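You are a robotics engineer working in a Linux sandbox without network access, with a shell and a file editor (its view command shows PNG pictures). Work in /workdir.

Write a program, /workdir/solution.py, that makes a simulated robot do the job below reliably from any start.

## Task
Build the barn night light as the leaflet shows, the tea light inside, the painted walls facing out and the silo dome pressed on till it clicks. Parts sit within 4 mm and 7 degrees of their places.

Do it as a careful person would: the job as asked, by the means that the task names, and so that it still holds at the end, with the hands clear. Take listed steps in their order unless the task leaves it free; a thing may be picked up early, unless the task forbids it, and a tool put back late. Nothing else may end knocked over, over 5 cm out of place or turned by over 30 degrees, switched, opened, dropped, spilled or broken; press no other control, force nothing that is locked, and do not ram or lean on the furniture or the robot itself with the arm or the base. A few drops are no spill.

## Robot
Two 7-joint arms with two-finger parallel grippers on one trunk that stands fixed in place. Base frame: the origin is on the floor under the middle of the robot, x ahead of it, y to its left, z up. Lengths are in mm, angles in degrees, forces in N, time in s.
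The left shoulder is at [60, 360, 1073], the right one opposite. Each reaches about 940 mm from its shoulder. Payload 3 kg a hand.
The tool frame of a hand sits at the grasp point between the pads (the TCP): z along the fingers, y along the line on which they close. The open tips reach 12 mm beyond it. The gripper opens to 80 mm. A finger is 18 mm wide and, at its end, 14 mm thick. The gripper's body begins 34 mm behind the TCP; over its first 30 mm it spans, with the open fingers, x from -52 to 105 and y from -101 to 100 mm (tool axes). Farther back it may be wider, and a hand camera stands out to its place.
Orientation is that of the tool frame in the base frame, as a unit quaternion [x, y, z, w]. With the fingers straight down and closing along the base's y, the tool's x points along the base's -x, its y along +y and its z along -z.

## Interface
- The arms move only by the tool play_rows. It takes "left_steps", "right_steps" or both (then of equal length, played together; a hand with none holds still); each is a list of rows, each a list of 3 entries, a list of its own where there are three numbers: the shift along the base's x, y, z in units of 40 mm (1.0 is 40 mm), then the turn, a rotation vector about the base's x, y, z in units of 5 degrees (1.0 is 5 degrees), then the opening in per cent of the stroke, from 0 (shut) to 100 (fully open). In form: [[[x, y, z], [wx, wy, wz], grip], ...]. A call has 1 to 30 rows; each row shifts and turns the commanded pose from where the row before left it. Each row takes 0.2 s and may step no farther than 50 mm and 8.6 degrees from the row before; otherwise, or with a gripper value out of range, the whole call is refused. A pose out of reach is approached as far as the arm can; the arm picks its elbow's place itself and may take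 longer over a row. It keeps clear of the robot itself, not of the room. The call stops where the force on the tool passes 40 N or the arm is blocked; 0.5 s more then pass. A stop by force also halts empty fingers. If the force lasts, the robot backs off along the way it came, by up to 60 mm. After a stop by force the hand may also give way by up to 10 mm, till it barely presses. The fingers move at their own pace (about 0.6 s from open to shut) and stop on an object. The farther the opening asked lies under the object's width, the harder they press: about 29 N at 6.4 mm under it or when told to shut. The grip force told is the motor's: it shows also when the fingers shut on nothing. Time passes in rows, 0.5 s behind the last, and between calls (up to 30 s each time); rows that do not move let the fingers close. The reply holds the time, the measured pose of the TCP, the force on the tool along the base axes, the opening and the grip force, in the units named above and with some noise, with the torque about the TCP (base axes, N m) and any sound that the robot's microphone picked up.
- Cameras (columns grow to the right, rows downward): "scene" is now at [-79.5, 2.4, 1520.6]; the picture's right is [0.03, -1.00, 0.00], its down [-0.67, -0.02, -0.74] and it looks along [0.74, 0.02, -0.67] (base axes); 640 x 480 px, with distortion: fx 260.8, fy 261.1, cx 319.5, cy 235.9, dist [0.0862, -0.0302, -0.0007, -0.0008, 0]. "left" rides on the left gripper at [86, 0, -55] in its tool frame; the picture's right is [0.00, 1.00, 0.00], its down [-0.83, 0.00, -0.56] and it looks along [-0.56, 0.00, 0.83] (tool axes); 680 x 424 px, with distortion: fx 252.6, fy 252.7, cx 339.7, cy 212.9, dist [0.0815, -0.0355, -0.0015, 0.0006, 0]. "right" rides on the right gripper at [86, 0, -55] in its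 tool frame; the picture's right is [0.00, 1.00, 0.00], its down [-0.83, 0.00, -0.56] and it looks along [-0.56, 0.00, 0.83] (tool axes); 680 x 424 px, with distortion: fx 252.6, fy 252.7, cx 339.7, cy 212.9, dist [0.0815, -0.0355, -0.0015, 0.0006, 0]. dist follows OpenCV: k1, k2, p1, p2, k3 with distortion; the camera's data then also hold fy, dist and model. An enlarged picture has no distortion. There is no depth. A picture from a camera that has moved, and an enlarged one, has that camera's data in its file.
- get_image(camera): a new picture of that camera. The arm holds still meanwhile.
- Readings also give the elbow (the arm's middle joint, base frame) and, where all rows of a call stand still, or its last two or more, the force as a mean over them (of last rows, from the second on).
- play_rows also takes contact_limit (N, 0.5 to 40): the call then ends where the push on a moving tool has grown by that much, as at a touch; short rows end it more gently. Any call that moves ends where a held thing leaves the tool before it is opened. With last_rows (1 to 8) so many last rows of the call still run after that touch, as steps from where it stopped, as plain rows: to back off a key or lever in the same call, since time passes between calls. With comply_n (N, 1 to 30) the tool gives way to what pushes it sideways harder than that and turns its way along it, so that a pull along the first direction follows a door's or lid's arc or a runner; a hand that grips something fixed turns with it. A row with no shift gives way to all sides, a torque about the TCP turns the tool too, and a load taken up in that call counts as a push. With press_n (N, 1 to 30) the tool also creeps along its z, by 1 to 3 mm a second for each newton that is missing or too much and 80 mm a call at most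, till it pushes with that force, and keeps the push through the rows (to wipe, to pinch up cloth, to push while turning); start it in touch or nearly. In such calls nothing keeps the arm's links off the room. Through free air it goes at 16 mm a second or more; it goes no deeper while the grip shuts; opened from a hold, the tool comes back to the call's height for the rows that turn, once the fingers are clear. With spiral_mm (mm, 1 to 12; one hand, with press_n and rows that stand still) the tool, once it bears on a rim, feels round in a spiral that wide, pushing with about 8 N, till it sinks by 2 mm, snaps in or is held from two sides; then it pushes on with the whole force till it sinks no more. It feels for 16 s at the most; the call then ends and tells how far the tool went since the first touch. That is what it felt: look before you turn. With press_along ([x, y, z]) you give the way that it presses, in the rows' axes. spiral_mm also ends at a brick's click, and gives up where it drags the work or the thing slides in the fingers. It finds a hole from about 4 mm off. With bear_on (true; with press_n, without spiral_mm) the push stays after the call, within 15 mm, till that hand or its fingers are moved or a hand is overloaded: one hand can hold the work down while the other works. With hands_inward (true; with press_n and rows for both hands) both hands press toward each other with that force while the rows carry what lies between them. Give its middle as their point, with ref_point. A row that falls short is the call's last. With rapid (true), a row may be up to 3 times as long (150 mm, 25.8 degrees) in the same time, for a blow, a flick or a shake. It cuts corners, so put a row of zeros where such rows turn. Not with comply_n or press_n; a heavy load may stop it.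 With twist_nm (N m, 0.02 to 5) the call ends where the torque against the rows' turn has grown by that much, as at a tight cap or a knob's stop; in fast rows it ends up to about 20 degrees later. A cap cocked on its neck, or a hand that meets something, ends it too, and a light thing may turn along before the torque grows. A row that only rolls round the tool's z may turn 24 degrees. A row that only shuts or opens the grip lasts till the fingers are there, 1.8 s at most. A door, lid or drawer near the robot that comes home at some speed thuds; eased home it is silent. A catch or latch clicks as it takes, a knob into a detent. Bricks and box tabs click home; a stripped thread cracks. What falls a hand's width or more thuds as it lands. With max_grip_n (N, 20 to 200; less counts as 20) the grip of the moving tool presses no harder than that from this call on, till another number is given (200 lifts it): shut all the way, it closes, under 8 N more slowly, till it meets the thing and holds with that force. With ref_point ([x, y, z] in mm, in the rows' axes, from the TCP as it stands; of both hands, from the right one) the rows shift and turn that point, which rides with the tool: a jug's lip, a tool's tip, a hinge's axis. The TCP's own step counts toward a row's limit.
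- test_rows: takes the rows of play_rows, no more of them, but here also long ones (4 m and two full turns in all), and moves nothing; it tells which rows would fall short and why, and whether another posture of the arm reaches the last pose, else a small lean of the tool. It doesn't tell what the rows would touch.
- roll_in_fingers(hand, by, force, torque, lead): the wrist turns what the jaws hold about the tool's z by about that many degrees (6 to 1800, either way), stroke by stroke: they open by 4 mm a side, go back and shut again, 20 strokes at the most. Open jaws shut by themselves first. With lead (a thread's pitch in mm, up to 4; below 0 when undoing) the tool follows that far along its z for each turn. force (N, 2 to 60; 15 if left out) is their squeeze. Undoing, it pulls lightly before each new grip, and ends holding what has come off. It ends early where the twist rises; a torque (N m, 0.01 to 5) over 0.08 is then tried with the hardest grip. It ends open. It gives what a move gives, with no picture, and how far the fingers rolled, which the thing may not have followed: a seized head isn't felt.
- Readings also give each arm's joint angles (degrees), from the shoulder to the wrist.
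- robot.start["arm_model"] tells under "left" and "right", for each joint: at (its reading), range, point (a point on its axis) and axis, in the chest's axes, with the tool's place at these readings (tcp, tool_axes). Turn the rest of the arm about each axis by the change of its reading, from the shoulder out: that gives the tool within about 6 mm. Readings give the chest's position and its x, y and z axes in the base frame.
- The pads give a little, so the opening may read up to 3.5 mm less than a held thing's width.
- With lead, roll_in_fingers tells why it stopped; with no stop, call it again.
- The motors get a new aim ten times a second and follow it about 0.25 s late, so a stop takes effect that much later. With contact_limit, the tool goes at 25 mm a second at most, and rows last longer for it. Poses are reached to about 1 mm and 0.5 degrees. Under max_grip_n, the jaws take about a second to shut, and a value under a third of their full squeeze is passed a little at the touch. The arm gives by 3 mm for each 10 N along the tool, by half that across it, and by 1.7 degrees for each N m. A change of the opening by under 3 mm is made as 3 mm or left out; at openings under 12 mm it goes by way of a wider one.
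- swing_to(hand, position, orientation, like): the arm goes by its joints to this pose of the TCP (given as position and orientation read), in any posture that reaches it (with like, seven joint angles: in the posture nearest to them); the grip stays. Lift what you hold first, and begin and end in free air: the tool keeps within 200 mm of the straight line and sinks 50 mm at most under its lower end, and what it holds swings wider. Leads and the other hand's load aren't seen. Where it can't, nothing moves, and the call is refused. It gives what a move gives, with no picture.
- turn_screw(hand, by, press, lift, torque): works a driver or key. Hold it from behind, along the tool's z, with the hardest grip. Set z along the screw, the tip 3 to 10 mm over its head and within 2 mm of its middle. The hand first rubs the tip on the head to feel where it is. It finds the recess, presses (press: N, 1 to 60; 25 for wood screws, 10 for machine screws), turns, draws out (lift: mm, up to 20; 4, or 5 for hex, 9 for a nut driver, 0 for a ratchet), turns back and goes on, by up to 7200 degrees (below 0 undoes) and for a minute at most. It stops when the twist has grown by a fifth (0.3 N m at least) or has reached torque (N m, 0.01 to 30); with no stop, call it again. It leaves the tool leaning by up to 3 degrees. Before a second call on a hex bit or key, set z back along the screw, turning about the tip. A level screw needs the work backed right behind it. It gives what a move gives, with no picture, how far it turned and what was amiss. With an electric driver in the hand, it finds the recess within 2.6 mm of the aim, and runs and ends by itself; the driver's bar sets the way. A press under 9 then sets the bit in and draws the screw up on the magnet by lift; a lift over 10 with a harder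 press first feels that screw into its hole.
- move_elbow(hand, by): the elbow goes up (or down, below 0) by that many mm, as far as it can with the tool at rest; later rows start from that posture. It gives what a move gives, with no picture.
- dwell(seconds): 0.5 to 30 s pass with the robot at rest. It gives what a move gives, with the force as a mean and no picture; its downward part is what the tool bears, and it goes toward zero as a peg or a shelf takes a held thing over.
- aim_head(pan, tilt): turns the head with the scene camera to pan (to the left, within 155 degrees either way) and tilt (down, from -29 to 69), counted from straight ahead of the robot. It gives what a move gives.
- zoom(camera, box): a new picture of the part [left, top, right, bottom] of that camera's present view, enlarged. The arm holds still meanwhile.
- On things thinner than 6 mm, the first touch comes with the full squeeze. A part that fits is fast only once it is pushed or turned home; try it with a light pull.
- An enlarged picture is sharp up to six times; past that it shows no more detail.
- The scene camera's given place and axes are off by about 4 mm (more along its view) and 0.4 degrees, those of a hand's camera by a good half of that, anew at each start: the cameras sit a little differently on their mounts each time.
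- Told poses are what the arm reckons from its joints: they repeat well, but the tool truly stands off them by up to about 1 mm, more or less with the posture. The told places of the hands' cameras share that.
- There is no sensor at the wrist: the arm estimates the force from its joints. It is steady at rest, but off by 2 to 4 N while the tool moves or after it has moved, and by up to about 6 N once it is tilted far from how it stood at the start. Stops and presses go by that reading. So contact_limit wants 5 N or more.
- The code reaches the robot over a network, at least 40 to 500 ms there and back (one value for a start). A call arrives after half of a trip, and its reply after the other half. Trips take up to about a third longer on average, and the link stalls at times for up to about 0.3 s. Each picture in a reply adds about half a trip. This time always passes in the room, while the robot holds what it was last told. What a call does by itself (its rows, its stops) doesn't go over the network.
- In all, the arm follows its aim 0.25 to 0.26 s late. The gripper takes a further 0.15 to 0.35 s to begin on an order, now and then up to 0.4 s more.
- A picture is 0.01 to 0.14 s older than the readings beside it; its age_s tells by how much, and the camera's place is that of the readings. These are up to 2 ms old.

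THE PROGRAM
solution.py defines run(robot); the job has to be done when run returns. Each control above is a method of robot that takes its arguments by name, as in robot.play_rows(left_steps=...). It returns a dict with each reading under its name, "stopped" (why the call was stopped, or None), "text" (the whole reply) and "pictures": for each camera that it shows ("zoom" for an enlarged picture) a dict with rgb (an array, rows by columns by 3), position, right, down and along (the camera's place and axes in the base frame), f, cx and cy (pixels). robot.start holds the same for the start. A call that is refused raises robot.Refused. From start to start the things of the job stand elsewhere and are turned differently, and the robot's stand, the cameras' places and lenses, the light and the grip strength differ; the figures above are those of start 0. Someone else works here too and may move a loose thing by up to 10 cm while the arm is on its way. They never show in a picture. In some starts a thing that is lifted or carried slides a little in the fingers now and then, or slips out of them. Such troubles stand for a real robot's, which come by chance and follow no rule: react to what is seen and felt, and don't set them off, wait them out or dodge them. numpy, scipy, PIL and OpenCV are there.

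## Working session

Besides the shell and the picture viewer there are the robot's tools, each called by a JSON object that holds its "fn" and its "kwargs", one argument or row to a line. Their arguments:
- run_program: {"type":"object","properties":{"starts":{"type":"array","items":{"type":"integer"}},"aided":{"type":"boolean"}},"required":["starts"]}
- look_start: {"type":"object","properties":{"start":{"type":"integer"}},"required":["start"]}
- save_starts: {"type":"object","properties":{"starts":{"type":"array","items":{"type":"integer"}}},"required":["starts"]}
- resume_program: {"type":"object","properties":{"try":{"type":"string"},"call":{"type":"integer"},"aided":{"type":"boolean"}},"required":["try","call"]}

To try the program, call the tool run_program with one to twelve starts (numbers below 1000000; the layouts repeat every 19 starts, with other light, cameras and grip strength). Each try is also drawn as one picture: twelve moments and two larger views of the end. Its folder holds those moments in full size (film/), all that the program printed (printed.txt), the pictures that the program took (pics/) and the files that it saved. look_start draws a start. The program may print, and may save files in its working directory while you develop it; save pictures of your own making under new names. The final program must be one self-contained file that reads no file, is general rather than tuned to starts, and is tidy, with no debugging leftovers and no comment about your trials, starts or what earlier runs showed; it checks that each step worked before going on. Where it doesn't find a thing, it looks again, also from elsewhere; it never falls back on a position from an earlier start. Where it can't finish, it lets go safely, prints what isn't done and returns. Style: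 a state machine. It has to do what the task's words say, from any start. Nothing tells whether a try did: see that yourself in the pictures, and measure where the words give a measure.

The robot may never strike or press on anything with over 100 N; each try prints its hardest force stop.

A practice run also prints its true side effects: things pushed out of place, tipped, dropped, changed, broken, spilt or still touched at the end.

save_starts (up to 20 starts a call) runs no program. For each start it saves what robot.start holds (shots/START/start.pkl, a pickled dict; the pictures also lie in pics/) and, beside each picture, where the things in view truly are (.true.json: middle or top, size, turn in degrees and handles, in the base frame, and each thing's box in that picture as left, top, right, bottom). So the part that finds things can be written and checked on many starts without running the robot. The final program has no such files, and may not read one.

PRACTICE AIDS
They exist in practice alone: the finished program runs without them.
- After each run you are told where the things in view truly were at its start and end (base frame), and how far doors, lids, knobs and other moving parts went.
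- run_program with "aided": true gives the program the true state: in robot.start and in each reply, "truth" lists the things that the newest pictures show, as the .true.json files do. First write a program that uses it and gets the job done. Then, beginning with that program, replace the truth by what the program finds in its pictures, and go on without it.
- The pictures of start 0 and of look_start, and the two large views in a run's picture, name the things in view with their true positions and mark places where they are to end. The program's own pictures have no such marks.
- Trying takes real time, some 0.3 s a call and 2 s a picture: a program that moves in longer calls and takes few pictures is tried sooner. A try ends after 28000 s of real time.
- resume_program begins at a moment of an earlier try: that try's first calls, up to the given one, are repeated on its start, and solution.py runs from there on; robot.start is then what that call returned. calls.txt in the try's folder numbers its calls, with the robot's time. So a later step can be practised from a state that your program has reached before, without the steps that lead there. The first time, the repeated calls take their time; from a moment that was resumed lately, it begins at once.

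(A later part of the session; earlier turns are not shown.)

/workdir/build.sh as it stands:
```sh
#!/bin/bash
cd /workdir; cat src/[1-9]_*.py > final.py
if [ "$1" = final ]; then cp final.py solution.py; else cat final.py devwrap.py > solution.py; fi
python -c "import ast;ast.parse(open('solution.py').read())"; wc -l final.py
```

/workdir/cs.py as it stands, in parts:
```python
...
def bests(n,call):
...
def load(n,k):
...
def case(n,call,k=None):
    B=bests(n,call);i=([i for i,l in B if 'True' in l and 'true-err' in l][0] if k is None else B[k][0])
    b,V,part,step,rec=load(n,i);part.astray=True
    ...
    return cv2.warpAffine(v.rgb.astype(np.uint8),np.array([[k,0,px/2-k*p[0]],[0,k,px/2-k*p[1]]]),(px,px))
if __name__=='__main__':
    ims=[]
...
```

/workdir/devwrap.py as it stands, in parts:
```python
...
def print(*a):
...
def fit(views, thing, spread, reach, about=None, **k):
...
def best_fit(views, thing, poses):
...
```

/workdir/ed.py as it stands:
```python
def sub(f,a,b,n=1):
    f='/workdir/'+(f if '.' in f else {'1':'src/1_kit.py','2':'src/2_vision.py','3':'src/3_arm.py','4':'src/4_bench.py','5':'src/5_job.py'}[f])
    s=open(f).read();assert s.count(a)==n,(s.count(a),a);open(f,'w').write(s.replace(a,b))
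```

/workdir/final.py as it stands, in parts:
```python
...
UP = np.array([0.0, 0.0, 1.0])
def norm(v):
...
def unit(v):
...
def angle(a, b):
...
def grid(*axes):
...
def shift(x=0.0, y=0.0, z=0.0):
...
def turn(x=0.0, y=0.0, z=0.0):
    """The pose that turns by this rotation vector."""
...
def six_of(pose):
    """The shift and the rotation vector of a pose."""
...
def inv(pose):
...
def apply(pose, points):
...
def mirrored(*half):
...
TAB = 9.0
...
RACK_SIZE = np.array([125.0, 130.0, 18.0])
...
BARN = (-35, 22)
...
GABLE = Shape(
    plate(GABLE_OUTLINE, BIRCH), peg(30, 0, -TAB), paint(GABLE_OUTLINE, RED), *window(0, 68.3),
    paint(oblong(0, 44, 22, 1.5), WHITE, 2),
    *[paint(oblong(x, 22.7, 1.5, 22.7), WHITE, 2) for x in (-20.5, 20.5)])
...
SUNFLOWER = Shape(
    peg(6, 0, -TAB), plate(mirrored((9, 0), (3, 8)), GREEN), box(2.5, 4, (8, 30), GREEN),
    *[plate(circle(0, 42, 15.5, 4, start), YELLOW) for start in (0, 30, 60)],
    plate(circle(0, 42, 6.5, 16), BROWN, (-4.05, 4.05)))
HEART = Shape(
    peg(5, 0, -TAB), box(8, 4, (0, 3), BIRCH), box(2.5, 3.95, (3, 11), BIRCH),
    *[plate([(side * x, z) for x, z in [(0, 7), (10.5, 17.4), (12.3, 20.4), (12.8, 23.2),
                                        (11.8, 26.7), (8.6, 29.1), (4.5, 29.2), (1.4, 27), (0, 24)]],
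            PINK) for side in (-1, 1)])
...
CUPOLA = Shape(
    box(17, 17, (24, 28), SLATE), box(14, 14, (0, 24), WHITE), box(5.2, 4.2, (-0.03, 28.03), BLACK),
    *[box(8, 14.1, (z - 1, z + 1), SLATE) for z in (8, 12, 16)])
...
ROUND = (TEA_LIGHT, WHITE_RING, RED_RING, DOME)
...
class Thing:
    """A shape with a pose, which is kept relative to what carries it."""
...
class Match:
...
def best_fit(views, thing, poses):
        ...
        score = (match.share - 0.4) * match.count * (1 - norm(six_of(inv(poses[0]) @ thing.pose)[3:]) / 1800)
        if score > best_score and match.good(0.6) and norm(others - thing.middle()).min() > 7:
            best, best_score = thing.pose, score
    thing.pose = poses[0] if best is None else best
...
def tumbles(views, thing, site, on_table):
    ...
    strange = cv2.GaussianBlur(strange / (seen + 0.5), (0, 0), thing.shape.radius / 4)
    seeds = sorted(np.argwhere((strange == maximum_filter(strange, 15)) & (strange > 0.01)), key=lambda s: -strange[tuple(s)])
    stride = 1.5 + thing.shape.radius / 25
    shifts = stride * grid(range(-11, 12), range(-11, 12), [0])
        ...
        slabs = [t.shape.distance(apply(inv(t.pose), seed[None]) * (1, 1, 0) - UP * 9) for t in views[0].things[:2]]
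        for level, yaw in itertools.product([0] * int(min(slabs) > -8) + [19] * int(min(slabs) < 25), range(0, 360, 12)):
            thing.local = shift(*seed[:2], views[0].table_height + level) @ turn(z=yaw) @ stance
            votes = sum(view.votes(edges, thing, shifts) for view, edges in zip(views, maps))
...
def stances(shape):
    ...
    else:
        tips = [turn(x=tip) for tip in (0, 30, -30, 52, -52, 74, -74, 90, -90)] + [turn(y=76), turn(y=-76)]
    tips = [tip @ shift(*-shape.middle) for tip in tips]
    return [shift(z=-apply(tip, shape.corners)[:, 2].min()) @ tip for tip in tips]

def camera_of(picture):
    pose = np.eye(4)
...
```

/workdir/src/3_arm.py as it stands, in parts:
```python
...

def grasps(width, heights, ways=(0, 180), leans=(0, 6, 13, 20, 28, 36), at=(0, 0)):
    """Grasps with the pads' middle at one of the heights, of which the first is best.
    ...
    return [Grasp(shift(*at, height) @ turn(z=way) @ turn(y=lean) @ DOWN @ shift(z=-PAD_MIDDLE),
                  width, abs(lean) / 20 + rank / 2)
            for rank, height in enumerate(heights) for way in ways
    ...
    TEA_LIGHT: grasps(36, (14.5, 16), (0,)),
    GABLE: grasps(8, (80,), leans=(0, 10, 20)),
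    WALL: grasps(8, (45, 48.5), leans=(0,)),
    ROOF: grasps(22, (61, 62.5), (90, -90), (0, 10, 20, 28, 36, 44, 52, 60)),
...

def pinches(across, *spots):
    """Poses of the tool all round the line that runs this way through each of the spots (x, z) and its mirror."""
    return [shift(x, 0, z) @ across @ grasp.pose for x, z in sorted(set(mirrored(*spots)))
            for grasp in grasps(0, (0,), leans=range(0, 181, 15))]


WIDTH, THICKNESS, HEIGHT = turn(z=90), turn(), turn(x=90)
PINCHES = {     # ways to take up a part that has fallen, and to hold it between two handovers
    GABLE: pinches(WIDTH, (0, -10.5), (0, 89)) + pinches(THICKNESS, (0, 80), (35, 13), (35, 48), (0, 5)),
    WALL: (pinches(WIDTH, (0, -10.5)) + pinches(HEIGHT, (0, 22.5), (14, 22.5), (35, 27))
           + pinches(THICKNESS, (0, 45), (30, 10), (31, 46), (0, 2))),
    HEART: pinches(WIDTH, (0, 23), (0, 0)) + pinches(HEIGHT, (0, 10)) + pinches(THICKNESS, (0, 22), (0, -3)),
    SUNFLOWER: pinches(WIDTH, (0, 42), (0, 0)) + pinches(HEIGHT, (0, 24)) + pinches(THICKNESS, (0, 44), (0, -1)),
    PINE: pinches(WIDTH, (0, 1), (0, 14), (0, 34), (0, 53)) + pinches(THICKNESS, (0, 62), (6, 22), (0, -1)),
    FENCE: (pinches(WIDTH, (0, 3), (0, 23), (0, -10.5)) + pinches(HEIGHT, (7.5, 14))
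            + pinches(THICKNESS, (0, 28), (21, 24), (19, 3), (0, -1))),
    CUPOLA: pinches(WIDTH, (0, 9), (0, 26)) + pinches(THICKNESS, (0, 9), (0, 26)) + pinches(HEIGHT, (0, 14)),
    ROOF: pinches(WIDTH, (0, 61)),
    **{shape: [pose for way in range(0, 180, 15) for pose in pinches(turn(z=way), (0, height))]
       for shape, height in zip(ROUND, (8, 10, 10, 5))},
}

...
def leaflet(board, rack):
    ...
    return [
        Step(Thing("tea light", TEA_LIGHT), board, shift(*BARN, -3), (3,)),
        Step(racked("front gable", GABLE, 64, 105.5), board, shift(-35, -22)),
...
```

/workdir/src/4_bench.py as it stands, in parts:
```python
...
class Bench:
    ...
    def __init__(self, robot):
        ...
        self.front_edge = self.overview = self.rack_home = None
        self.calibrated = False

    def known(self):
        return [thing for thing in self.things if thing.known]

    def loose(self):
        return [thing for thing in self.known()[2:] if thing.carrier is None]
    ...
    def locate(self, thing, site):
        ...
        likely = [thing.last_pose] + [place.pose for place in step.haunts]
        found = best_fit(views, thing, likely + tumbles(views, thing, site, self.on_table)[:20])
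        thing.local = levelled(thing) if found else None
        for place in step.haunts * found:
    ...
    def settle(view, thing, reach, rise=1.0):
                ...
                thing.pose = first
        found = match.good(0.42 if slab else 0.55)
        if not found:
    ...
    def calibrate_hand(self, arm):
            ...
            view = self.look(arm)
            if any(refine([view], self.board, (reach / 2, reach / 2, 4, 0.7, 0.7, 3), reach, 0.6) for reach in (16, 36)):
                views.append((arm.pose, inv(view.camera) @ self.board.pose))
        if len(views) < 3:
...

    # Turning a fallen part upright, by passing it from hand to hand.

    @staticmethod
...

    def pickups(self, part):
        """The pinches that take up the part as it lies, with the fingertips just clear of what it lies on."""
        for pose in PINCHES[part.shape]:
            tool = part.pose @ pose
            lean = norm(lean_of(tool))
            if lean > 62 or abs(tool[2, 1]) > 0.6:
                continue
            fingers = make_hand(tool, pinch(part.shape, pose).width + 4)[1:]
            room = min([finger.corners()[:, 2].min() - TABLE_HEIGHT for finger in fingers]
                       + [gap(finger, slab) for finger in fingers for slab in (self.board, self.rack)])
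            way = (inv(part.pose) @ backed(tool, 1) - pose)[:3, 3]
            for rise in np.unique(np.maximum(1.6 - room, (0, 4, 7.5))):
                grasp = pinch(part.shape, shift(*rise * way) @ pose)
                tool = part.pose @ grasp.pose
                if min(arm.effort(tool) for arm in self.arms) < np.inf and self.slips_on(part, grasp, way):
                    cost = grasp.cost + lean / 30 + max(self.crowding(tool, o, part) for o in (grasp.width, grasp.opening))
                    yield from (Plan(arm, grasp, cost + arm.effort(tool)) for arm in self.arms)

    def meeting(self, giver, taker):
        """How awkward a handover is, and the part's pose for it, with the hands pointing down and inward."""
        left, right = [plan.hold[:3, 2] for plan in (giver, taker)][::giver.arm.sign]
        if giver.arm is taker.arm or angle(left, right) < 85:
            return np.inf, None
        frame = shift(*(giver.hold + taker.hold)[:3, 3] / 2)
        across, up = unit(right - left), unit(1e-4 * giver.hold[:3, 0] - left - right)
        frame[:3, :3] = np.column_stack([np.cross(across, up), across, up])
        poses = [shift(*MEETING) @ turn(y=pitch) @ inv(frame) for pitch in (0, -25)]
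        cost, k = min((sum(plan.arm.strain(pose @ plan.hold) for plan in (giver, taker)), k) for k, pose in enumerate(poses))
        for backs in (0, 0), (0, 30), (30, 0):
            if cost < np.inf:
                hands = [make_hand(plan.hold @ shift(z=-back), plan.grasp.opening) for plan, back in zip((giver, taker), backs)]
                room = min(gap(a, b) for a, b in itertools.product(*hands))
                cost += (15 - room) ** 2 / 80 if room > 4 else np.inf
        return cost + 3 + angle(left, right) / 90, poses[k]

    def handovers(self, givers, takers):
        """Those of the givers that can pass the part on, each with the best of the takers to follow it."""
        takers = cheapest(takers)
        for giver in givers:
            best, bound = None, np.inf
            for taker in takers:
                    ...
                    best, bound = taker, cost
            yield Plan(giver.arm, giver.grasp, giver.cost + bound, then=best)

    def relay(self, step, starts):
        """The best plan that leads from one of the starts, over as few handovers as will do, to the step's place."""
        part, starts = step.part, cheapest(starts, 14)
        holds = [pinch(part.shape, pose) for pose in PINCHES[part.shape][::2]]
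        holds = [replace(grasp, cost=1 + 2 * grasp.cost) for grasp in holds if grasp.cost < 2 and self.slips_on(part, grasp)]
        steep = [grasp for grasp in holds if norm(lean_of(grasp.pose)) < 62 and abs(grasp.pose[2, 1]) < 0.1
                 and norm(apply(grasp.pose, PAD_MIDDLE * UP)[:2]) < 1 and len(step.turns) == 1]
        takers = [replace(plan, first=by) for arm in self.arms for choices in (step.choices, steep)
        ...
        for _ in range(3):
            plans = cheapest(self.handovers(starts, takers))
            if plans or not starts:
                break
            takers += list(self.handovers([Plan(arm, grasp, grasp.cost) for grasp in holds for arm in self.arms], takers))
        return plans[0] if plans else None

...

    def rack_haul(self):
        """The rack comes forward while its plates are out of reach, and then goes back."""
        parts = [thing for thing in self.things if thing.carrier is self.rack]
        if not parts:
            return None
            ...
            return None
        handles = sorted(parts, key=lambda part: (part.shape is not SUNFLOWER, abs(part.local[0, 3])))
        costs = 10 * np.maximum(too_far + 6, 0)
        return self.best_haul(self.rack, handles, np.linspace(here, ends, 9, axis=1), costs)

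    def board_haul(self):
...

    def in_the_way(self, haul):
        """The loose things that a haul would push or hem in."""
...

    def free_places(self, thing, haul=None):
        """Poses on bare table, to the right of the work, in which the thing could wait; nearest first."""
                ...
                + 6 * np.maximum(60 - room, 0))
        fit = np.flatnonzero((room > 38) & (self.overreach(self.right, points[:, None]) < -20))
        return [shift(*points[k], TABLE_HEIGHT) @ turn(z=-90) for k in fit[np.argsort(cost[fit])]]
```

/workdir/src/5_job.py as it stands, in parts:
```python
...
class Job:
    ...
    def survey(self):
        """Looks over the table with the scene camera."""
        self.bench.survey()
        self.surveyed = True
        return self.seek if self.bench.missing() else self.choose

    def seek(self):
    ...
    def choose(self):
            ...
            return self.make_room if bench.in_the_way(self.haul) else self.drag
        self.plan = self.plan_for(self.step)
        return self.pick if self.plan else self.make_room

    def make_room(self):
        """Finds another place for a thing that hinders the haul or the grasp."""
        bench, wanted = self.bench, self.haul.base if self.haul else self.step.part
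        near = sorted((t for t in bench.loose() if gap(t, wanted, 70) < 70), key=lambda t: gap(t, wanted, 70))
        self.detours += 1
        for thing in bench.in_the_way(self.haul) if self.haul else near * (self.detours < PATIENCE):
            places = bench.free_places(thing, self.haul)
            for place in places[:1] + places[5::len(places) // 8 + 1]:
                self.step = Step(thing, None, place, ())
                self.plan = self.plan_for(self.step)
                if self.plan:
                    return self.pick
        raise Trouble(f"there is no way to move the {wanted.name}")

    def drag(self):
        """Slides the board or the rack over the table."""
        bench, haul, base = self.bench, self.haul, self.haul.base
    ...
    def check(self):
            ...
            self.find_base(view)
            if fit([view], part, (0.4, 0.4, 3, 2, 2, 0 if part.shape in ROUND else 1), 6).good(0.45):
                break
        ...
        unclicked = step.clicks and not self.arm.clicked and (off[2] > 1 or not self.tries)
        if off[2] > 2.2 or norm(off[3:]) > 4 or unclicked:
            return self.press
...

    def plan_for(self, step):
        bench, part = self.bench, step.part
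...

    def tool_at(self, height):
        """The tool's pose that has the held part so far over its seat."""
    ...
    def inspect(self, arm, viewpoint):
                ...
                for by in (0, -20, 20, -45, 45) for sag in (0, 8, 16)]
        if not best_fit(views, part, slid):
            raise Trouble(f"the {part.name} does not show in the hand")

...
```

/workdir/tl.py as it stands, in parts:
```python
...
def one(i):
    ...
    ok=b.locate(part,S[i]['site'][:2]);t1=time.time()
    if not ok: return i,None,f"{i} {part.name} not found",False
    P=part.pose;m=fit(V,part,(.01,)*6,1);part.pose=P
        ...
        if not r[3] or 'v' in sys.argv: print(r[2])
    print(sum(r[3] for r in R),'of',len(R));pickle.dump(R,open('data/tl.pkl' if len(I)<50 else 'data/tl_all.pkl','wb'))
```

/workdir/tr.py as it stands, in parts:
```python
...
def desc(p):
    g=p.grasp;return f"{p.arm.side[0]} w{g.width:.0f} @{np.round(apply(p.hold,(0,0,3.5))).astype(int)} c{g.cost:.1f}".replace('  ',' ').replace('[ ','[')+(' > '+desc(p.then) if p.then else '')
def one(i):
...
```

```bash
cd /workdir && cp -r src src_v4 && cat > /tmp/e.py <<'EOF'
from ed import sub
sub('3','''shift(*BARN, -3), (3,)),''','''shift(*BARN, -4.3), (4.3,)),''')
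sub('3','''    GABLE: pinches(WIDTH, (0, -10.5), (0, 89)) + pinches''','''    GABLE: pinches(WIDTH, (0, -10.5)) + pinches''')
sub('3','''    HEART: pinches(WIDTH, (0, 23), (0, 0)) + pinches(HEIGHT, (0, 10)) + pinches(THICKNESS, (0, 22), (0, -3)),
    SUNFLOWER: pinches(WIDTH, (0, 42), (0, 0)) + pinches(HEIGHT, (0, 24)) + pinches(THICKNESS, (0, 44), (0, -1)),
''','''    HEART: (pinches(WIDTH, (0, 23), (0, 0)) + pinches(HEIGHT, (0, 10)) + pinches(ASLANT, (0, 19))
            + pinches(THICKNESS, (0, 22), (0, -3))),
    SUNFLOWER: (pinches(WIDTH, (0, 42), (0, 0)) + pinches(HEIGHT, (0, 24)) + pinches(ASLANT, (0, 42))
                + pinches(THICKNESS, (0, 44), (0, -1))),
''')
sub('3','''def pinches(across, *spots):
    """Poses of the tool all round the line that runs this way through each of the spots (x, z) and its mirror."""
    return [shift(x, 0, z) @ across @ grasp.pose for x, z in sorted(set(mirrored(*spots)))
            for grasp in grasps(0, (0,), leans=range(0, 181, 15))]


WIDTH, THICKNESS, HEIGHT = turn(z=90), turn(), turn(x=90)
''','''def pinches(ways, *spots):
    """Poses of the tool all round the lines that run these ways through each of the spots (x, z) and its mirror."""
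    return [shift(x, 0, z) @ across @ grasp.pose for x, z in sorted(set(mirrored(*spots))) for across in ways
            for grasp in grasps(0, (0,), leans=range(0, 181, 15))]


WIDTH, THICKNESS, HEIGHT = [turn(z=90)], [turn()], [turn(x=90)]
ASLANT, DIAMETER = [turn(y=by) @ turn(z=90) for by in (-45, 45)], [turn(z=by) for by in range(0, 180, 15)]
''')
sub('3','''    CUPOLA: pinches(WIDTH, (0, 9), (0, 26)) + pinches(THICKNESS, (0, 9), (0, 26)) + pinches(HEIGHT, (0, 14)),
''','''    CUPOLA: pinches(WIDTH + THICKNESS, (0, 9), (0, 26)) + pinches(HEIGHT, (0, 14)),
''')
sub('3','''    **{shape: [pose for way in range(0, 180, 15) for pose in pinches(turn(z=way), (0, height))]
       for shape, height in zip(ROUND, (8, 10, 10, 5))},
''','''    **{shape: pinches(DIAMETER, (0, height)) for shape, height in zip(ROUND, (8, 10, 10, 5))},
''')
sub('2','''        if score > best_score and match.good(0.6) and norm(others - thing.middle()).min() > 7:
''','''        plausible = match.count > 4 * thing.shape.radius and norm(others - thing.middle()).min() > 7
        if score > best_score and match.good(0.6) and plausible:
''')
sub('2','''        tips = [turn(x=tip) for tip in (0, 30, -30, 52, -52, 74, -74, 90, -90)] + [turn(y=76), turn(y=-76)]
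''','''        tips = ([turn(x=tip) for tip in (0, 30, -30, 52, -52, 74, -74, 90, -90, 135, -135, 180)]
                + [turn(y=tip) for tip in (40, -40, 80, -80, 130, -130)])
''')
sub('2','''def camera_of(picture):''','''def lookalikes(thing):
    """The thing's pose, and those in which it would fill much the same room."""
    middle = shift(*thing.shape.middle)
    flips = [turn(), turn(x=180), turn(y=180), turn(z=180)] + [turn(z=90), turn(z=-90)] * (thing.shape is CUPOLA)
    return [thing.pose @ middle @ flip @ inv(middle) for flip in flips]


def camera_of(picture):''')
sub('2','''    seeds = sorted(np.argwhere((strange == maximum_filter(strange, 15)) & (strange > 0.01)), key=lambda s: -strange[tuple(s)])
''','''    seeds = np.argwhere((strange == maximum_filter(strange, 15)) & (strange > 0.01))
    seeds = sorted(seeds, key=lambda seed: -strange[tuple(seed)])
''')
sub('2','''        for level, yaw in itertools.product([0] * int(min(slabs) > -8) + [19] * int(min(slabs) < 25), range(0, 360, 12)):
''','''        levels = [0] * int(min(slabs) > -8) + [19] * int(min(slabs) < 25)
        for level, yaw in itertools.product(levels, range(0, 360, 12)):
''')
sub('4','''        found = best_fit(views, thing, likely + tumbles(views, thing, site, self.on_table)[:20])
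''','''        found = (best_fit(views, thing, likely + tumbles(views, thing, site, self.on_table)[:26])
                 and best_fit(views, thing, likely[:1] + lookalikes(thing)))
''')
sub('4','''match.good(0.42 if slab else 0.55)''','''match.good(0.42 if slab or thing.astray else 0.55)''')
sub('4','''        self.calibrated = False

    def known(self):
        return [thing for thing in self.things if thing.known]
''','''        self.calibrated = False
        self.ignored = []           # things thought away while planning

    def known(self):
        return [thing for thing in self.things if thing.known and thing not in self.ignored]
''')
sub('4','''    # Turning a fallen part upright, by passing it from hand to hand.
''','''    def route(self, step):
        """The plan for a step, if there is one."""
        part = step.part
        plan = self.plan(part, part, step.choices, part.pose, step.release, step.turns)
        return plan or (self.relay(step, self.pickups(part)) if part.astray else None)

    # Turning a fallen part upright, by passing it from hand to hand.
''')
sub('4','''        part, starts = step.part, cheapest(starts, 14)
''','''        part, starts = step.part, cheapest(starts, 14)
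        if not starts:
            return None
''')
sub('4','''            if plans or not starts:
''','''            if plans:
''')
sub('4','''    def in_the_way(self, haul):''','''    # Making room.

    def hindrances(self, step):
        """The fewest loose or racked neighbours without which the step could be done, nearest first."""
        near = sorted((t for t in self.known()[2:] if t.carrier in (None, self.rack) and t is not step.part
                       and gap(t, step.part, 130) < 130), key=lambda t: gap(t, step.part, 130))
        self.ignored, hindering = near, []
        if near and self.route(step):
            while near:
                thing = near.pop()
                self.ignored = near + hindering
                if not self.route(step):
                    hindering.insert(0, thing)
        self.ignored = []
        return hindering

    def freeing_haul(self, part):
        """The rack comes nearer with a fallen part that lies on it, and goes away from one that lies beside it."""
        here, corners = flat(self.rack.pose), part.corners()[:, :2]
        if not self.handles() or outside(here, RACK_SIZE, corners) > 60:
            return None
        on_top = outside(here, RACK_SIZE, part.middle()[None, :2]) < -15
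        ends = here + grid(np.arange(-40, 1, 10), np.arange(0, 61, 10), [0])
        costs = ends[:, 0] if on_top else -outside(ends, RACK_SIZE, corners)
        overhang = -self.on_table(spots(ends, footprint(RACK_SIZE))).min(1)
        return self.best_haul(self.rack, self.handles(), np.linspace(here, ends, 9, axis=1),
                              costs + 3 * np.maximum(overhang - 30, 0))

    def in_the_way(self, haul):''')
sub('4','''        handles = sorted(parts, key=lambda part: (part.shape is not SUNFLOWER, abs(part.local[0, 3])))
        costs = 10 * np.maximum(too_far + 6, 0)
        return self.best_haul(self.rack, handles, np.linspace(here, ends, 9, axis=1), costs)
''','''        costs = 10 * np.maximum(too_far + 6, 0)
        return self.best_haul(self.rack, parts, np.linspace(here, ends, 9, axis=1), costs)
''')
sub('4','''    def rack_haul(self):
        """The rack comes forward while its plates are out of reach, and then goes back."""
        parts = [thing for thing in self.things if thing.carrier is self.rack]
''','''    def handles(self):
        """The plates in the rack's slots, the best to haul it by first."""
        parts = [thing for thing in self.things if thing.carrier is self.rack and thing.local[2, 3] < TAB - 1]
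        return sorted(parts, key=lambda part: (part.shape is not SUNFLOWER, abs(part.local[0, 3])))

    def rack_haul(self):
        """The rack comes forward while its plates are out of reach, and then goes back."""
        parts = self.handles()
''')
sub('4','''    def free_places(self, thing, haul=None):''','''    def asides(self, thing, wanted, haul):
        """Steps that would take the thing out of the way of the wanted one, best first."""
        if thing.carrier is not self.rack:
            places = self.free_places(thing, haul)
            return [Step(thing, None, place, ()) for place in places[:1] + places[5::len(places) // 8 + 1]]
        stands = [Thing(thing.name, thing.shape, self.rack, shift(x, y, TAB))
                  for x, y in grid((-90, -30, 30, 90), (-68, 0, 70))]
        others = [other for other in self.known() if other not in (thing, self.rack)]
        return [Step(thing, self.rack, stand.local, ()) for stand in sorted(stands, key=lambda s: -gap(s, wanted, 300))
                if min(gap(stand, other, 24) for other in others) >= 24]

    def free_places(self, thing, haul):''')
sub('4','''        fit = np.flatnonzero((room > 38) & (self.overreach(self.right, points[:, None]) < -20))
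        return [shift(*points[k], TABLE_HEIGHT) @ turn(z=-90) for k in fit[np.argsort(cost[fit])]]
''','''        free = np.flatnonzero((room > 38) & (self.overreach(self.right, points[:, None]) < -20))
        height = TABLE_HEIGHT - thing.shape.corners[:, 2].min()
        return [shift(*points[k], height) @ turn(z=-90) for k in free[np.argsort(cost[free])]]
''')
s=open('src/5_job.py').read()
a=s.index('    def make_room(self):');b=s.index('    def drag(self):')
s=s[:a]+'''    def make_room(self):
        """Finds another place for a thing that hinders the haul or the grasp."""
        bench, wanted = self.bench, self.haul.base if self.haul else self.step.part
        self.detours += 1
        if self.detours < 2 * PATIENCE:
            for thing in bench.in_the_way(self.haul) if self.haul else bench.hindrances(self.step):
                for step in bench.asides(thing, wanted, self.haul):
                    self.step, self.plan = step, bench.route(step)
                    if self.plan:
                        return self.pick
            self.haul = bench.freeing_haul(wanted) if wanted.astray else None
            if self.haul:
                return self.drag
        raise Trouble(f"there is no way to move the {wanted.name}")

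'''+s[b:]
a=s.index('    def plan_for(self');b=s.index('    def tool_at(self')
s=s[:a]+s[b:]
open('src/5_job.py','w').write(s)
sub('5','self.plan = self.plan_for(self.step)','self.plan = bench.route(self.step)')
sub('5','''        """Looks over the table with the scene camera."""
        self.bench.survey()
''','''        """Looks over the table with the scene camera."""
        if self.todo[0].part.astray:    # it may have leaned on what has since been moved
            self.todo[0].part.lose()
        self.bench.survey()
''')
sub('5','''        if not best_fit(views, part, slid):
''','''        if not (refine(views, part, (3, 3, 3, 1, 1, 1), 6, 0.68) or best_fit(views, part, slid)):
''')
sub('5','''(0.4, 0.4, 3, 2, 2, 0 if part.shape in ROUND else 1), 6).good(0.45):''','''(0.4, 0.4, 3, 2, 2, 0 if part.shape in ROUND else 1), 6).good(0.45):''')
sub('5','''        if off[2] > 2.2 or norm(off[3:]) > 4 or unclicked:''','''        if off[2] > 1.9 + 0.6 * self.tries or norm(off[3:]) > 4 + self.tries or unclicked:''')
EOF
PYTHONPATH=/workdir python /tmp/e.py; ./build.sh; cat > tq.py <<'EOF'
# locate + make_room reasoning on recorded cases
from cs import *
import multiprocessing as mp
def desc(p):
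    g=p.grasp;return f"{p.arm.side[0]} w{g.width:.0f} @{np.round(apply(p.hold,(0,0,3.5))).astype(int)} c{g.cost:.1f}".replace('  ',' ').replace('[ ','[')+(' > '+desc(p.then) if p.then else '')
def one(a):
    n,c,*k=a.split(':');B=bests(n,int(c));i,l=B[int(k[0])] if k else [x for x in B if 'true-err' in x[1]][0]
    b,V,part,step,rec=load(n,i);t0=time.time();it=iter(V*3);part.last_pose=rec['poses'][0]
    b.rest=b.travel=lambda *a,**k:None;b.look=lambda *a:next(it)
    site=np.mean([v.on_level(v.size[None]/2.,755)[0,:2] for v in V],0)
    if not b.locate(part,site): return f'{a} not found {time.time()-t0:.0f}s'
    q=min((q for q in rec['views'][0]['truth'] if part.name.split()[-1] in q['name']),key=lambda q:norm(part.middle()-q['centre']),default=dict(centre=0,tilt=0))
    out=f"{a} {part.name} err {norm(part.middle()-q['centre']):.1f} tilt {angle(part.pose[:3,2],UP):.0f}/{q['tilt']} {time.time()-t0:.0f}s"
    b.rack_home=flat(b.rack.pose)
    for _ in range(5):
        p=b.route(step)
        if p: out+=' ROUTE '+desc(p);break
        H=b.hindrances(step);out+=' | '+str([t.name for t in H])
        s=next((s for t in H for s in b.asides(t,part,None) if b.route(s)),None)
        if s: out+=f' {s.part.name} to {s.seat[:2,3]}';s.part.local=s.seat;continue
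        h=b.freeing_haul(part)
        if not h: out+=' STUCK';break
        out+=f' haul {h.way[-1]-h.way[0]}';on=outside(h.way[0],RACK_SIZE,part.middle()[None,:2])<-15
        if on: part.pose=h.goal@inv(b.rack.pose)@part.pose
        b.rack.pose=h.goal
    return out+f' {time.time()-t0:.0f}s'
if __name__=='__main__':
    with mp.Pool(2) as P:
        for r in P.imap(one,sys.argv[1:],1): print(r,flush=True)
EOF
export OMP_NUM_THREADS=1; timeout 570 python tq.py 23_2:686 23_3:396 23_12:289 23_5:269 23_6:252 23_13:766 23_7:166 23_8:122 23_11:180 23_2:73 23_9:184 23_2:336:0 23_6:912:0 23_0:291
```

```text
1939 final.py
23_2:686 heart err 0.5 tilt 78/78 31s | [] haul [ 0. 60.  0.] | [] STUCK 33s
23_3:396 heart err 0.4 tilt 90/90 22s | ['right sunflower'] right sunflower to [-90.  70.] ROUTE l w26 @[0 -7 23] c2.5 > r w38 @[0 0 10] c4.3 > l w26 @[0 0 23] c3.4 > r w8 @[0 0 20] c0.0 66s
23_12:289 heart err 0.5 tilt 90/90 27s | [] haul [-10.  60.   0.] ROUTE l w38 @[0 6 10] c2.1 > r w26 @[0 0 23] c3.3 31s
23_5:269 left wall err 2.1 tilt 90/90 19s | ['left pine'] left pine to [90. 70.] ROUTE l w54 @[-36  7 27] c1.9 > r w8 @[30 0 10] c1.7 > l w8 @[0 0 48] c0.5 52s
23_6:252 left wall err 0.6 tilt 90/90 24s | ['left sunflower'] left sunflower to [90.  0.] ROUTE l w63 @[14 8 23] c1.6 > r w8 @[-30  0 10] c1.7 > l w8 @[0 0 48] c0.5 57s
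23_13:766 left sunflower err 0.7 tilt 55/55 26s | ['right pine'] right pine to [-90.  70.] ROUTE l w8 @[6 0 48] c0.5 > r w8 @[0 0 -1] c2.0 > l w8 @[0 0 42] c0.7 39s
23_7:166 front gable err 0.9 tilt 102/102 15s | ['back gable'] back gable to [-90.   0.] ROUTE l w60 @[0 -4 -11] c2.3 > r w8 @[0 0 80] c0.5 19s
23_8:122 front gable err 1.5 tilt 53/53 17s | [] haul [-40.   0.   0.] | [] haul [-30.   0.   0.] | [] STUCK 17s
23_11:180 not found 19s
23_2:73 front gable err 1.2 tilt 16/16 23s | [] haul [-30.  60.   0.] | [] haul [ 0. 60.  0.] | [] haul [ 0. 60.  0.] | [] STUCK 28s
23_9:184 left wall err 1.1 tilt 180/180 16s ROUTE l w8 @[0 0 2] c0.4 > r w8 @[0 0 48] c0.5 20s
23_2:336:0 right wall err 1.2 tilt 47/47 18s | [] STUCK 20s
23_6:912:0 right fence err 0.4 tilt 180/180 23s ROUTE l w8 @[0 0 -1] c0.4 > r w56 @[0 0 23] c0.3 30s
23_0:291 cupola err 0.3 tilt 0/0 7s ROUTE r w34 @[0 0 22] c0.0 7s
```

```bash
cd /workdir && cat > /tmp/e.py <<'EOF'
from ed import sub
s=open('src/4_bench.py').read()
a=s.index('    def pickups(self');b=s.index('    def handovers(self')
s=s[:a]+'''    def pickups(self, part):
        """The plans that take up the part as it lies."""
        for pose in PINCHES[part.shape]:
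            tool = part.pose @ pose
            lean = norm(lean_of(tool))
            if lean < 62 and abs(tool[2, 1]) < 0.6 and min(arm.effort(tool) for arm in self.arms) < np.inf:
                grasp = self.clear_pinch(part, pose)
                for arm in self.arms:
                    yield Plan(arm, grasp, grasp.cost + lean / 30 + arm.effort(part.pose @ grasp.pose))

    def clear_pinch(self, part, pose):
        """The best pinch close to this pose that has the fingertips clear of what the part lies on and by."""
        tool, best = part.pose @ pose, Grasp(pose, 0, np.inf)
        fingers = make_hand(tool, pinch(part.shape, pose).width + 4)[1:]
        floors = [min(finger.corners()[:, 2].min() - TABLE_HEIGHT for finger in fingers)]
        floors.append(min(floors + [gap(finger, slab) for finger in fingers for slab in (self.board, self.rack)]))
        way = (inv(part.pose) @ backed(tool, 1) - pose)[:3, 3]
        for aside in (0, -5, 5):
            for rise in np.unique(np.maximum(1.6 - np.c_[floors], (0, 4, 7.5))):
                grasp = pinch(part.shape, shift(*rise * way + aside * np.cross(way, pose[:3, 1])) @ pose)
                if grasp.cost < best.cost and self.slips_on(part, grasp, way):
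                    grasp.cost += max(self.crowding(part.pose @ grasp.pose, opening, part)
                                      for opening in (grasp.width, grasp.opening))
                    best = min(best, grasp, key=lambda grasp: grasp.cost)
            if best.cost < np.inf:
                break
        return best

    def meeting(self, giver, taker):
        """How awkward a handover is, and the part's pose for it, with the hands pointing down and inward."""
        both = giver, taker
        left, right = [plan.hold[:3, 2] for plan in both][::giver.arm.sign]
        if giver.arm is taker.arm or angle(left, right) < 85:
            return np.inf, None
        frame = shift(*(giver.hold + taker.hold)[:3, 3] / 2)
        across, up = unit(right - left), unit(1e-4 * giver.hold[:3, 0] - left - right)
        frame[:3, :3] = np.column_stack([np.cross(across, up), across, up])
        poses = [shift(*MEETING) @ turn(y=pitch) @ inv(frame) for pitch in (0, -25)]
        strains = [sum(plan.arm.strain(pose @ plan.hold) for plan in both) for pose in poses]
        cost = min(strains) + 3 + angle(left, right) / 90
        for backs in (0, 0), (0, 30), (30, 0):
            if cost < np.inf:
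                hands = [make_hand(plan.hold @ shift(z=-back), plan.grasp.opening) for plan, back in zip(both, backs)]
                room = min(gap(a, b) for a, b in itertools.product(*hands))
                cost += (15 - room) ** 2 / 80 if room > 4 else np.inf
        return cost, poses[np.argmin(strains)]

'''+s[b:]
open('src/4_bench.py','w').write(s)
sub('4','''            yield Plan(giver.arm, giver.grasp, giver.cost + bound, then=best)
''','''            if best:
                yield Plan(giver.arm, giver.grasp, giver.cost + bound, then=best)
''')
sub('4','cheapest(starts, 14)','cheapest(starts)')
sub('4','''            plans = cheapest(self.handovers(starts, takers))
''','''            plans = cheapest(itertools.islice(self.handovers(starts, takers), 10))
''')
sub('4','''        holds = [replace(grasp, cost=1 + 2 * grasp.cost) for grasp in holds if grasp.cost < 2 and self.slips_on(part, grasp)]
''','''        holds = [replace(grasp, cost=1 + 2 * grasp.cost) for grasp in holds
                 if grasp.cost < 2 and self.slips_on(part, grasp)]
''')
sub('4','''            takers += list(self.handovers([Plan(arm, grasp, grasp.cost) for grasp in holds for arm in self.arms], takers))
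''','''            middles = [Plan(arm, grasp, grasp.cost) for grasp in holds for arm in self.arms]
            takers += list(self.handovers(middles, takers))
''')
sub('4','''part.middle()[None, :2]) < -15''','''part.middle()[None, :2]) < -3''')
sub('4','''            if any(refine([view], self.board, (reach / 2, reach / 2, 4, 0.7, 0.7, 3), reach, 0.6) for reach in (16, 36)):
''','''            if any(refine([view], self.board, (doubt, doubt, 4, 0.7, 0.7, 3), 2 * doubt, 0.6) for doubt in (8, 18)):
''')
EOF
PYTHONPATH=/workdir python /tmp/e.py; ./build.sh; sed -i 's/<-15/<-3/' tq.py; export OMP_NUM_THREADS=1; timeout 570 python tr.py | cut -c1-150
```

```text
1954 final.py
3 right fence t90 n13 [17] l w56 @[0 -6 23] c1.1 > r w8 @[0 0 -1] c1.8 > l w56 @[0 0 23] c0.3 1+4s
7 red ring t90 n8 [13] r w46 @[2 7 10] c0.6 > l w46 @[0 0 26] c0.0 2+3s
12 left pine t90 n9 [24] l w24 @[0 8 1] c9.2 > r w32 @[0 0 34] c3.7 > l w8 @[0 0 60] c0.0 2+2s
13 right fence t90 n40 [12] l w56 @[0 -6 3] c1.4 > r w56 @[0 0 28] c0.5 1+2s
20 dome t163 n132 [6] r w49 @[0 0 5] c0.5 > l w49 @[0 0 12] c0.0 2+2s
22 left wall t90 n0 NONE [828.87 448.7  762.1 ] 4+0s
26 -
33 -
36 heart t90 n0 NONE [612.25 399.37 762.  ] 4+0s
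37 left sunflower t90 n16 [28] l w18 @[0 -6 0] c9.6 > r w30 @[0 0 42] c3.1 > l w8 @[0 0 42] c1.8 3+2s
39 -
42 cupola t83 n41 [8] l w28 @[-4 0 9] c0.4 > r w34 @[0 0 22] c0.0 1+1s
43 back gable t52 n0 NONE [785.71 440.44 793.06] 0+0s
44 right wall t90 n6 [20] l w48 @[0  7 -11] c7.6 > r w8 @[0 0 55] c0.0 7+0s
47 left pine t90 n23 [17] l w24 @[0 -7 53] c5.1 > r w8 @[0 0 -1] c1.8 > l w8 @[0 0 60] c0.0 1+2s
48 right fence t90 n40 [9] l w56 @[0 6 3] c1.4 > r w56 @[0 0 28] c0.8 1+2s
55 back gable t90 n0 NONE [909.23 278.09 744.1 ] 0+0s
57 heart t90 n2 [21] l w26 @[0 8 23] c6.6 > r w8 @[0 0 -3] c2.3 > l w8 @[0 0 24] c0.5 3+4s
58 right sunflower t90 n24 [14] l w16 @[0 -8 0] c5.6 > r w8 @[0 0 44] c1.7 3+1s
60 right fence t90 n45 [16] l w56 @[0 -8 3] c6.0 > r w56 @[0 0 28] c0.5 2+2s
65 red ring t90 n37 [11] r w46 @[0 0 10] c0.4 > l w46 @[0 0 26] c0.5 2+4s
67 dome t163 n134 [6] r w49 @[0 0 5] c0.5 > l w49 @[0 0 12] c0.0 2+2s
68 front gable t72 n24 [6] l w8 @[35 0 48] c0.4 > r w8 @[0 0 80] c0.5 2+0s
70 heart t90 n18 [13] l w16 @[0 -6 0] c6.1 > r w8 @[0 0 24] c0.5 1+1s
72 right pine t90 n4 [15] l w24 @[0 6 1] c5.4 > r w8 @[0 0 62] c1.9 1+1s
79 upper white ring t90 n11 [8] r w46 @[2 7 10] c0.9 > l w46 @[0 0 26] c0.0 4+1s
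81 front gable t52 n0 NONE [773.83 327.59 790.35] 0+0s
83 heart t78 n0 NONE [634.61 317.28 767.96] 4+0s
85 right pine t90 n8 [10] l w31 @[0 -6 34] c3.4 > r w8 @[0 0 68] c1.1 1+1s
89 cupola t83 n3 [11] r w28 @[0 7 10] c0.5 > l w34 @[0 0 22] c0.3 1+1s
```

```bash
cd /workdir && cat > /tmp/e.py <<'EOF'
from ed import sub
sub('3','''    GABLE: grasps(8, (80,), leans=(0, 10, 20)),
''','''    GABLE: grasps(8, (80,), leans=(0, 10, 20)) + grasps(8, (91, 94, 97), leans=(0,), cost=9),
''')
sub('3','''at=(0, 0)):''','''at=(0, 0), cost=0):''')
sub('3','''width, abs(lean) / 20 + rank / 2)''','''width, cost + abs(lean) / 20 + rank / 2)''')
sub('4','''            if lean < 62 and abs(tool[2, 1]) < 0.6 and min''','''            if lean < 62 and min''')
sub('tq.py','''    b.rack_home=flat(b.rack.pose)
''','''    return reason(b,part,step,out,t0)
def reason(b,part,step,out,t0):
    b.rack_home=flat(b.rack.pose)
''')
sub('tq.py','range(5)','range(6)')
EOF
PYTHONPATH=/workdir python /tmp/e.py; ./build.sh; cat > tr2.py <<'EOF'
from tl import *
from tq import reason
R={r[0]:r for r in pickle.load(open('data/tl_all.pkl','rb'))}
def one(i):
    b,V,part,q,step=bench(i);t0=time.time()
    for t,l in zip(b.things,R[i][4]): t.local=l
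    part.astray=True;k=b.steps.index(step)
    for t in b.loose():
        if t is not part: t.local=None
    b.board.local=shift(660,b.rack.pose[1,3]-320,762)@turn(z=-95)
    for s in b.steps[:k]: s.part.carrier,s.part.local=s.base,s.seat
    return reason(b,part,step,f'{i} {part.name}',t0)
if __name__=='__main__':
    with mp.Pool(2) as P:
        for r in P.imap(one,[int(a) for a in sys.argv[1:]],1): print(r,flush=True)
EOF
export OMP_NUM_THREADS=1; timeout 300 python tr2.py 43 81 55 22 36 83; timeout 270 python tq.py 23_8:100 23_8:122 23_2:73 23_2:686 23_2:336:0
```

```text
1954 final.py
43 back gable | [] haul [-40.   0.   0.] | [] haul [-30.   0.   0.] | [] STUCK 11s
81 front gable | [] haul [-40.   0.   0.] | [] haul [-10.   0.   0.] | [] STUCK 6s
55 back gable | [] haul [-40.  60.   0.] ROUTE l w60 @[0 -7 -11] c4.2 > r w8 @[0 0 80] c0.0 1s
22 left wall | ['right wall'] right wall to [90.  0.] | ['right wall'] right wall to [90.  0.] | ['right wall'] right wall to [90.  0.] | ['right wall'] right wall to [90.  0.] | ['right wall'] right wall to [90.  0.] | ['right wall'] right wall to [90.  0.] 234s
36 heart | ['right sunflower'] right sunflower to [-90.  70.] ROUTE l w26 @[0 -7 23] c8.3 > r w8 @[0 0 -3] c2.4 > l w8 @[0 0 24] c0.5 84s
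83 heart | ['left fence'] left fence to [-90.  70.] ROUTE l w8 @[6 0 28] c5.7 > r w8 @[0 0 -3] c2.3 > l w8 @[0 0 20] c0.0 42s
23_8:100 front gable err 1.3 tilt 52/53 18s | [] haul [-40.   0.   0.] | [] haul [-30.   0.   0.] | [] STUCK 23s
23_8:122 front gable err 1.5 tilt 53/53 19s | [] haul [-40.   0.   0.] | [] haul [-30.   0.   0.] | [] STUCK 23s
23_2:73 front gable err 1.2 tilt 16/16 20s | [] haul [-30.   0.   0.] ROUTE l w8 @[0 0 80] c0.0 20s
23_2:686 heart err 0.5 tilt 78/78 23s | [] haul [ 0. 60.  0.] | [] STUCK 35s
23_2:336:0 right wall err 1.2 tilt 47/47 16s ROUTE r w8 @[0 0 51] c2.9 > l w8 @[30 0 10] c1.7 > r w8 @[0 0 55] c0.0 26s
```

```bash
cd /workdir && cat > t17.py <<'EOF'
from cs import *
b,V,part,step,rec=case('23_8',100)
print(six_of(inv(b.rack.pose)@part.pose),b.rack.pose[:3,3])
for g in GRASPS[GABLE][-6:]+GRASPS[GABLE][2:3]:
    tool=part.pose@g.pose
    print(g.pose[2,3],[(np.round(a.posture(tool)),np.round(a.posture(raised(tool,1000-tool[2,3])))) for a in b.arms])
    hand=make_hand(tool,g.opening)
    print('   ',[(p.name,t.name,round(gap(p,t,9),1)) for p in hand for t in b.known() if gap(p,t,9)<3 and (t is not part or p is hand[0])])
EOF
export OMP_NUM_THREADS=1; python t17.py | sed 's/np.float64//g; s/array//g'
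```

```text
[ 62.76 100.57   6.03  52.4   -1.74  -0.91] [724.07 404.17 758.  ]
94.5 [(([143.,  13., 105., 169.]), ([ 245.,   18., -119.,  178.])), (([-104.,   51., -184.,   58.]), ([ -92.,   59., -195.,   52.]))]
    [('hand', 'right sunflower', (-11.7)), ('hand', 'right pine', (-1.1)), ('hand', 'left fence', (-5.0)), ('finger', 'right wall', (1.7))]
94.5 [(([143.,  13., -75., 169.]), ([245.,  18.,  61., 178.])), (([-104.,   51.,   -4.,   58.]), ([-92.,  59., -15.,  52.]))]
    [('hand', 'right sunflower', (-11.7)), ('hand', 'right pine', (-1.1)), ('hand', 'left fence', (-5.0)), ('finger', 'right wall', (1.7))]
97.5 [(([146.,  14., 105., 169.]), ([ 247.,   18., -120.,  178.])), (([-103.,   51., -184.,   58.]), ([ -90.,   59., -195.,   52.]))]
    [('hand', 'right sunflower', (-9.1)), ('hand', 'right pine', (0.3)), ('hand', 'left fence', (-5.0))]
97.5 [(([146.,  14., -75., 169.]), ([247.,  18.,  60., 178.])), (([-103.,   51.,   -4.,   58.]), ([-90.,  59., -15.,  52.]))]
    [('hand', 'right sunflower', (-9.1)), ('hand', 'right pine', (0.3)), ('hand', 'left fence', (-5.0))]
100.5 [(([148.,  14., 105., 169.]), ([ 249.,   18., -122.,  179.])), (([-101.,   52., -184.,   58.]), ([ -89.,   59., -195.,   52.]))]
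    [('hand', 'right sunflower', (-6.6)), ('hand', 'right pine', (1.8)), ('hand', 'left fence', (-5.0))]
100.5 [(([148.,  14., -75., 169.]), ([249.,  18.,  58., 179.])), (([-101.,   52.,   -4.,   58.]), ([-89.,  59., -15.,  52.]))]
    [('hand', 'right sunflower', (-6.6)), ('hand', 'right pine', (1.8)), ('hand', 'left fence', (-5.0))]
83.5 [(([134.,  13., 106., 169.]), ([ 238.,   18., -115.,  176.])), (([-110.,   51., -184.,   58.]), ([ -96.,   58., -195.,   51.]))]
    [('hand', 'rack', (-2.8)), ('hand', 'right sunflower', (-18.2)), ('hand', 'right pine', (-4.5)), ('hand', 'left fence', (-5.0)), ('finger', 'right wall', (-3.9))]
```

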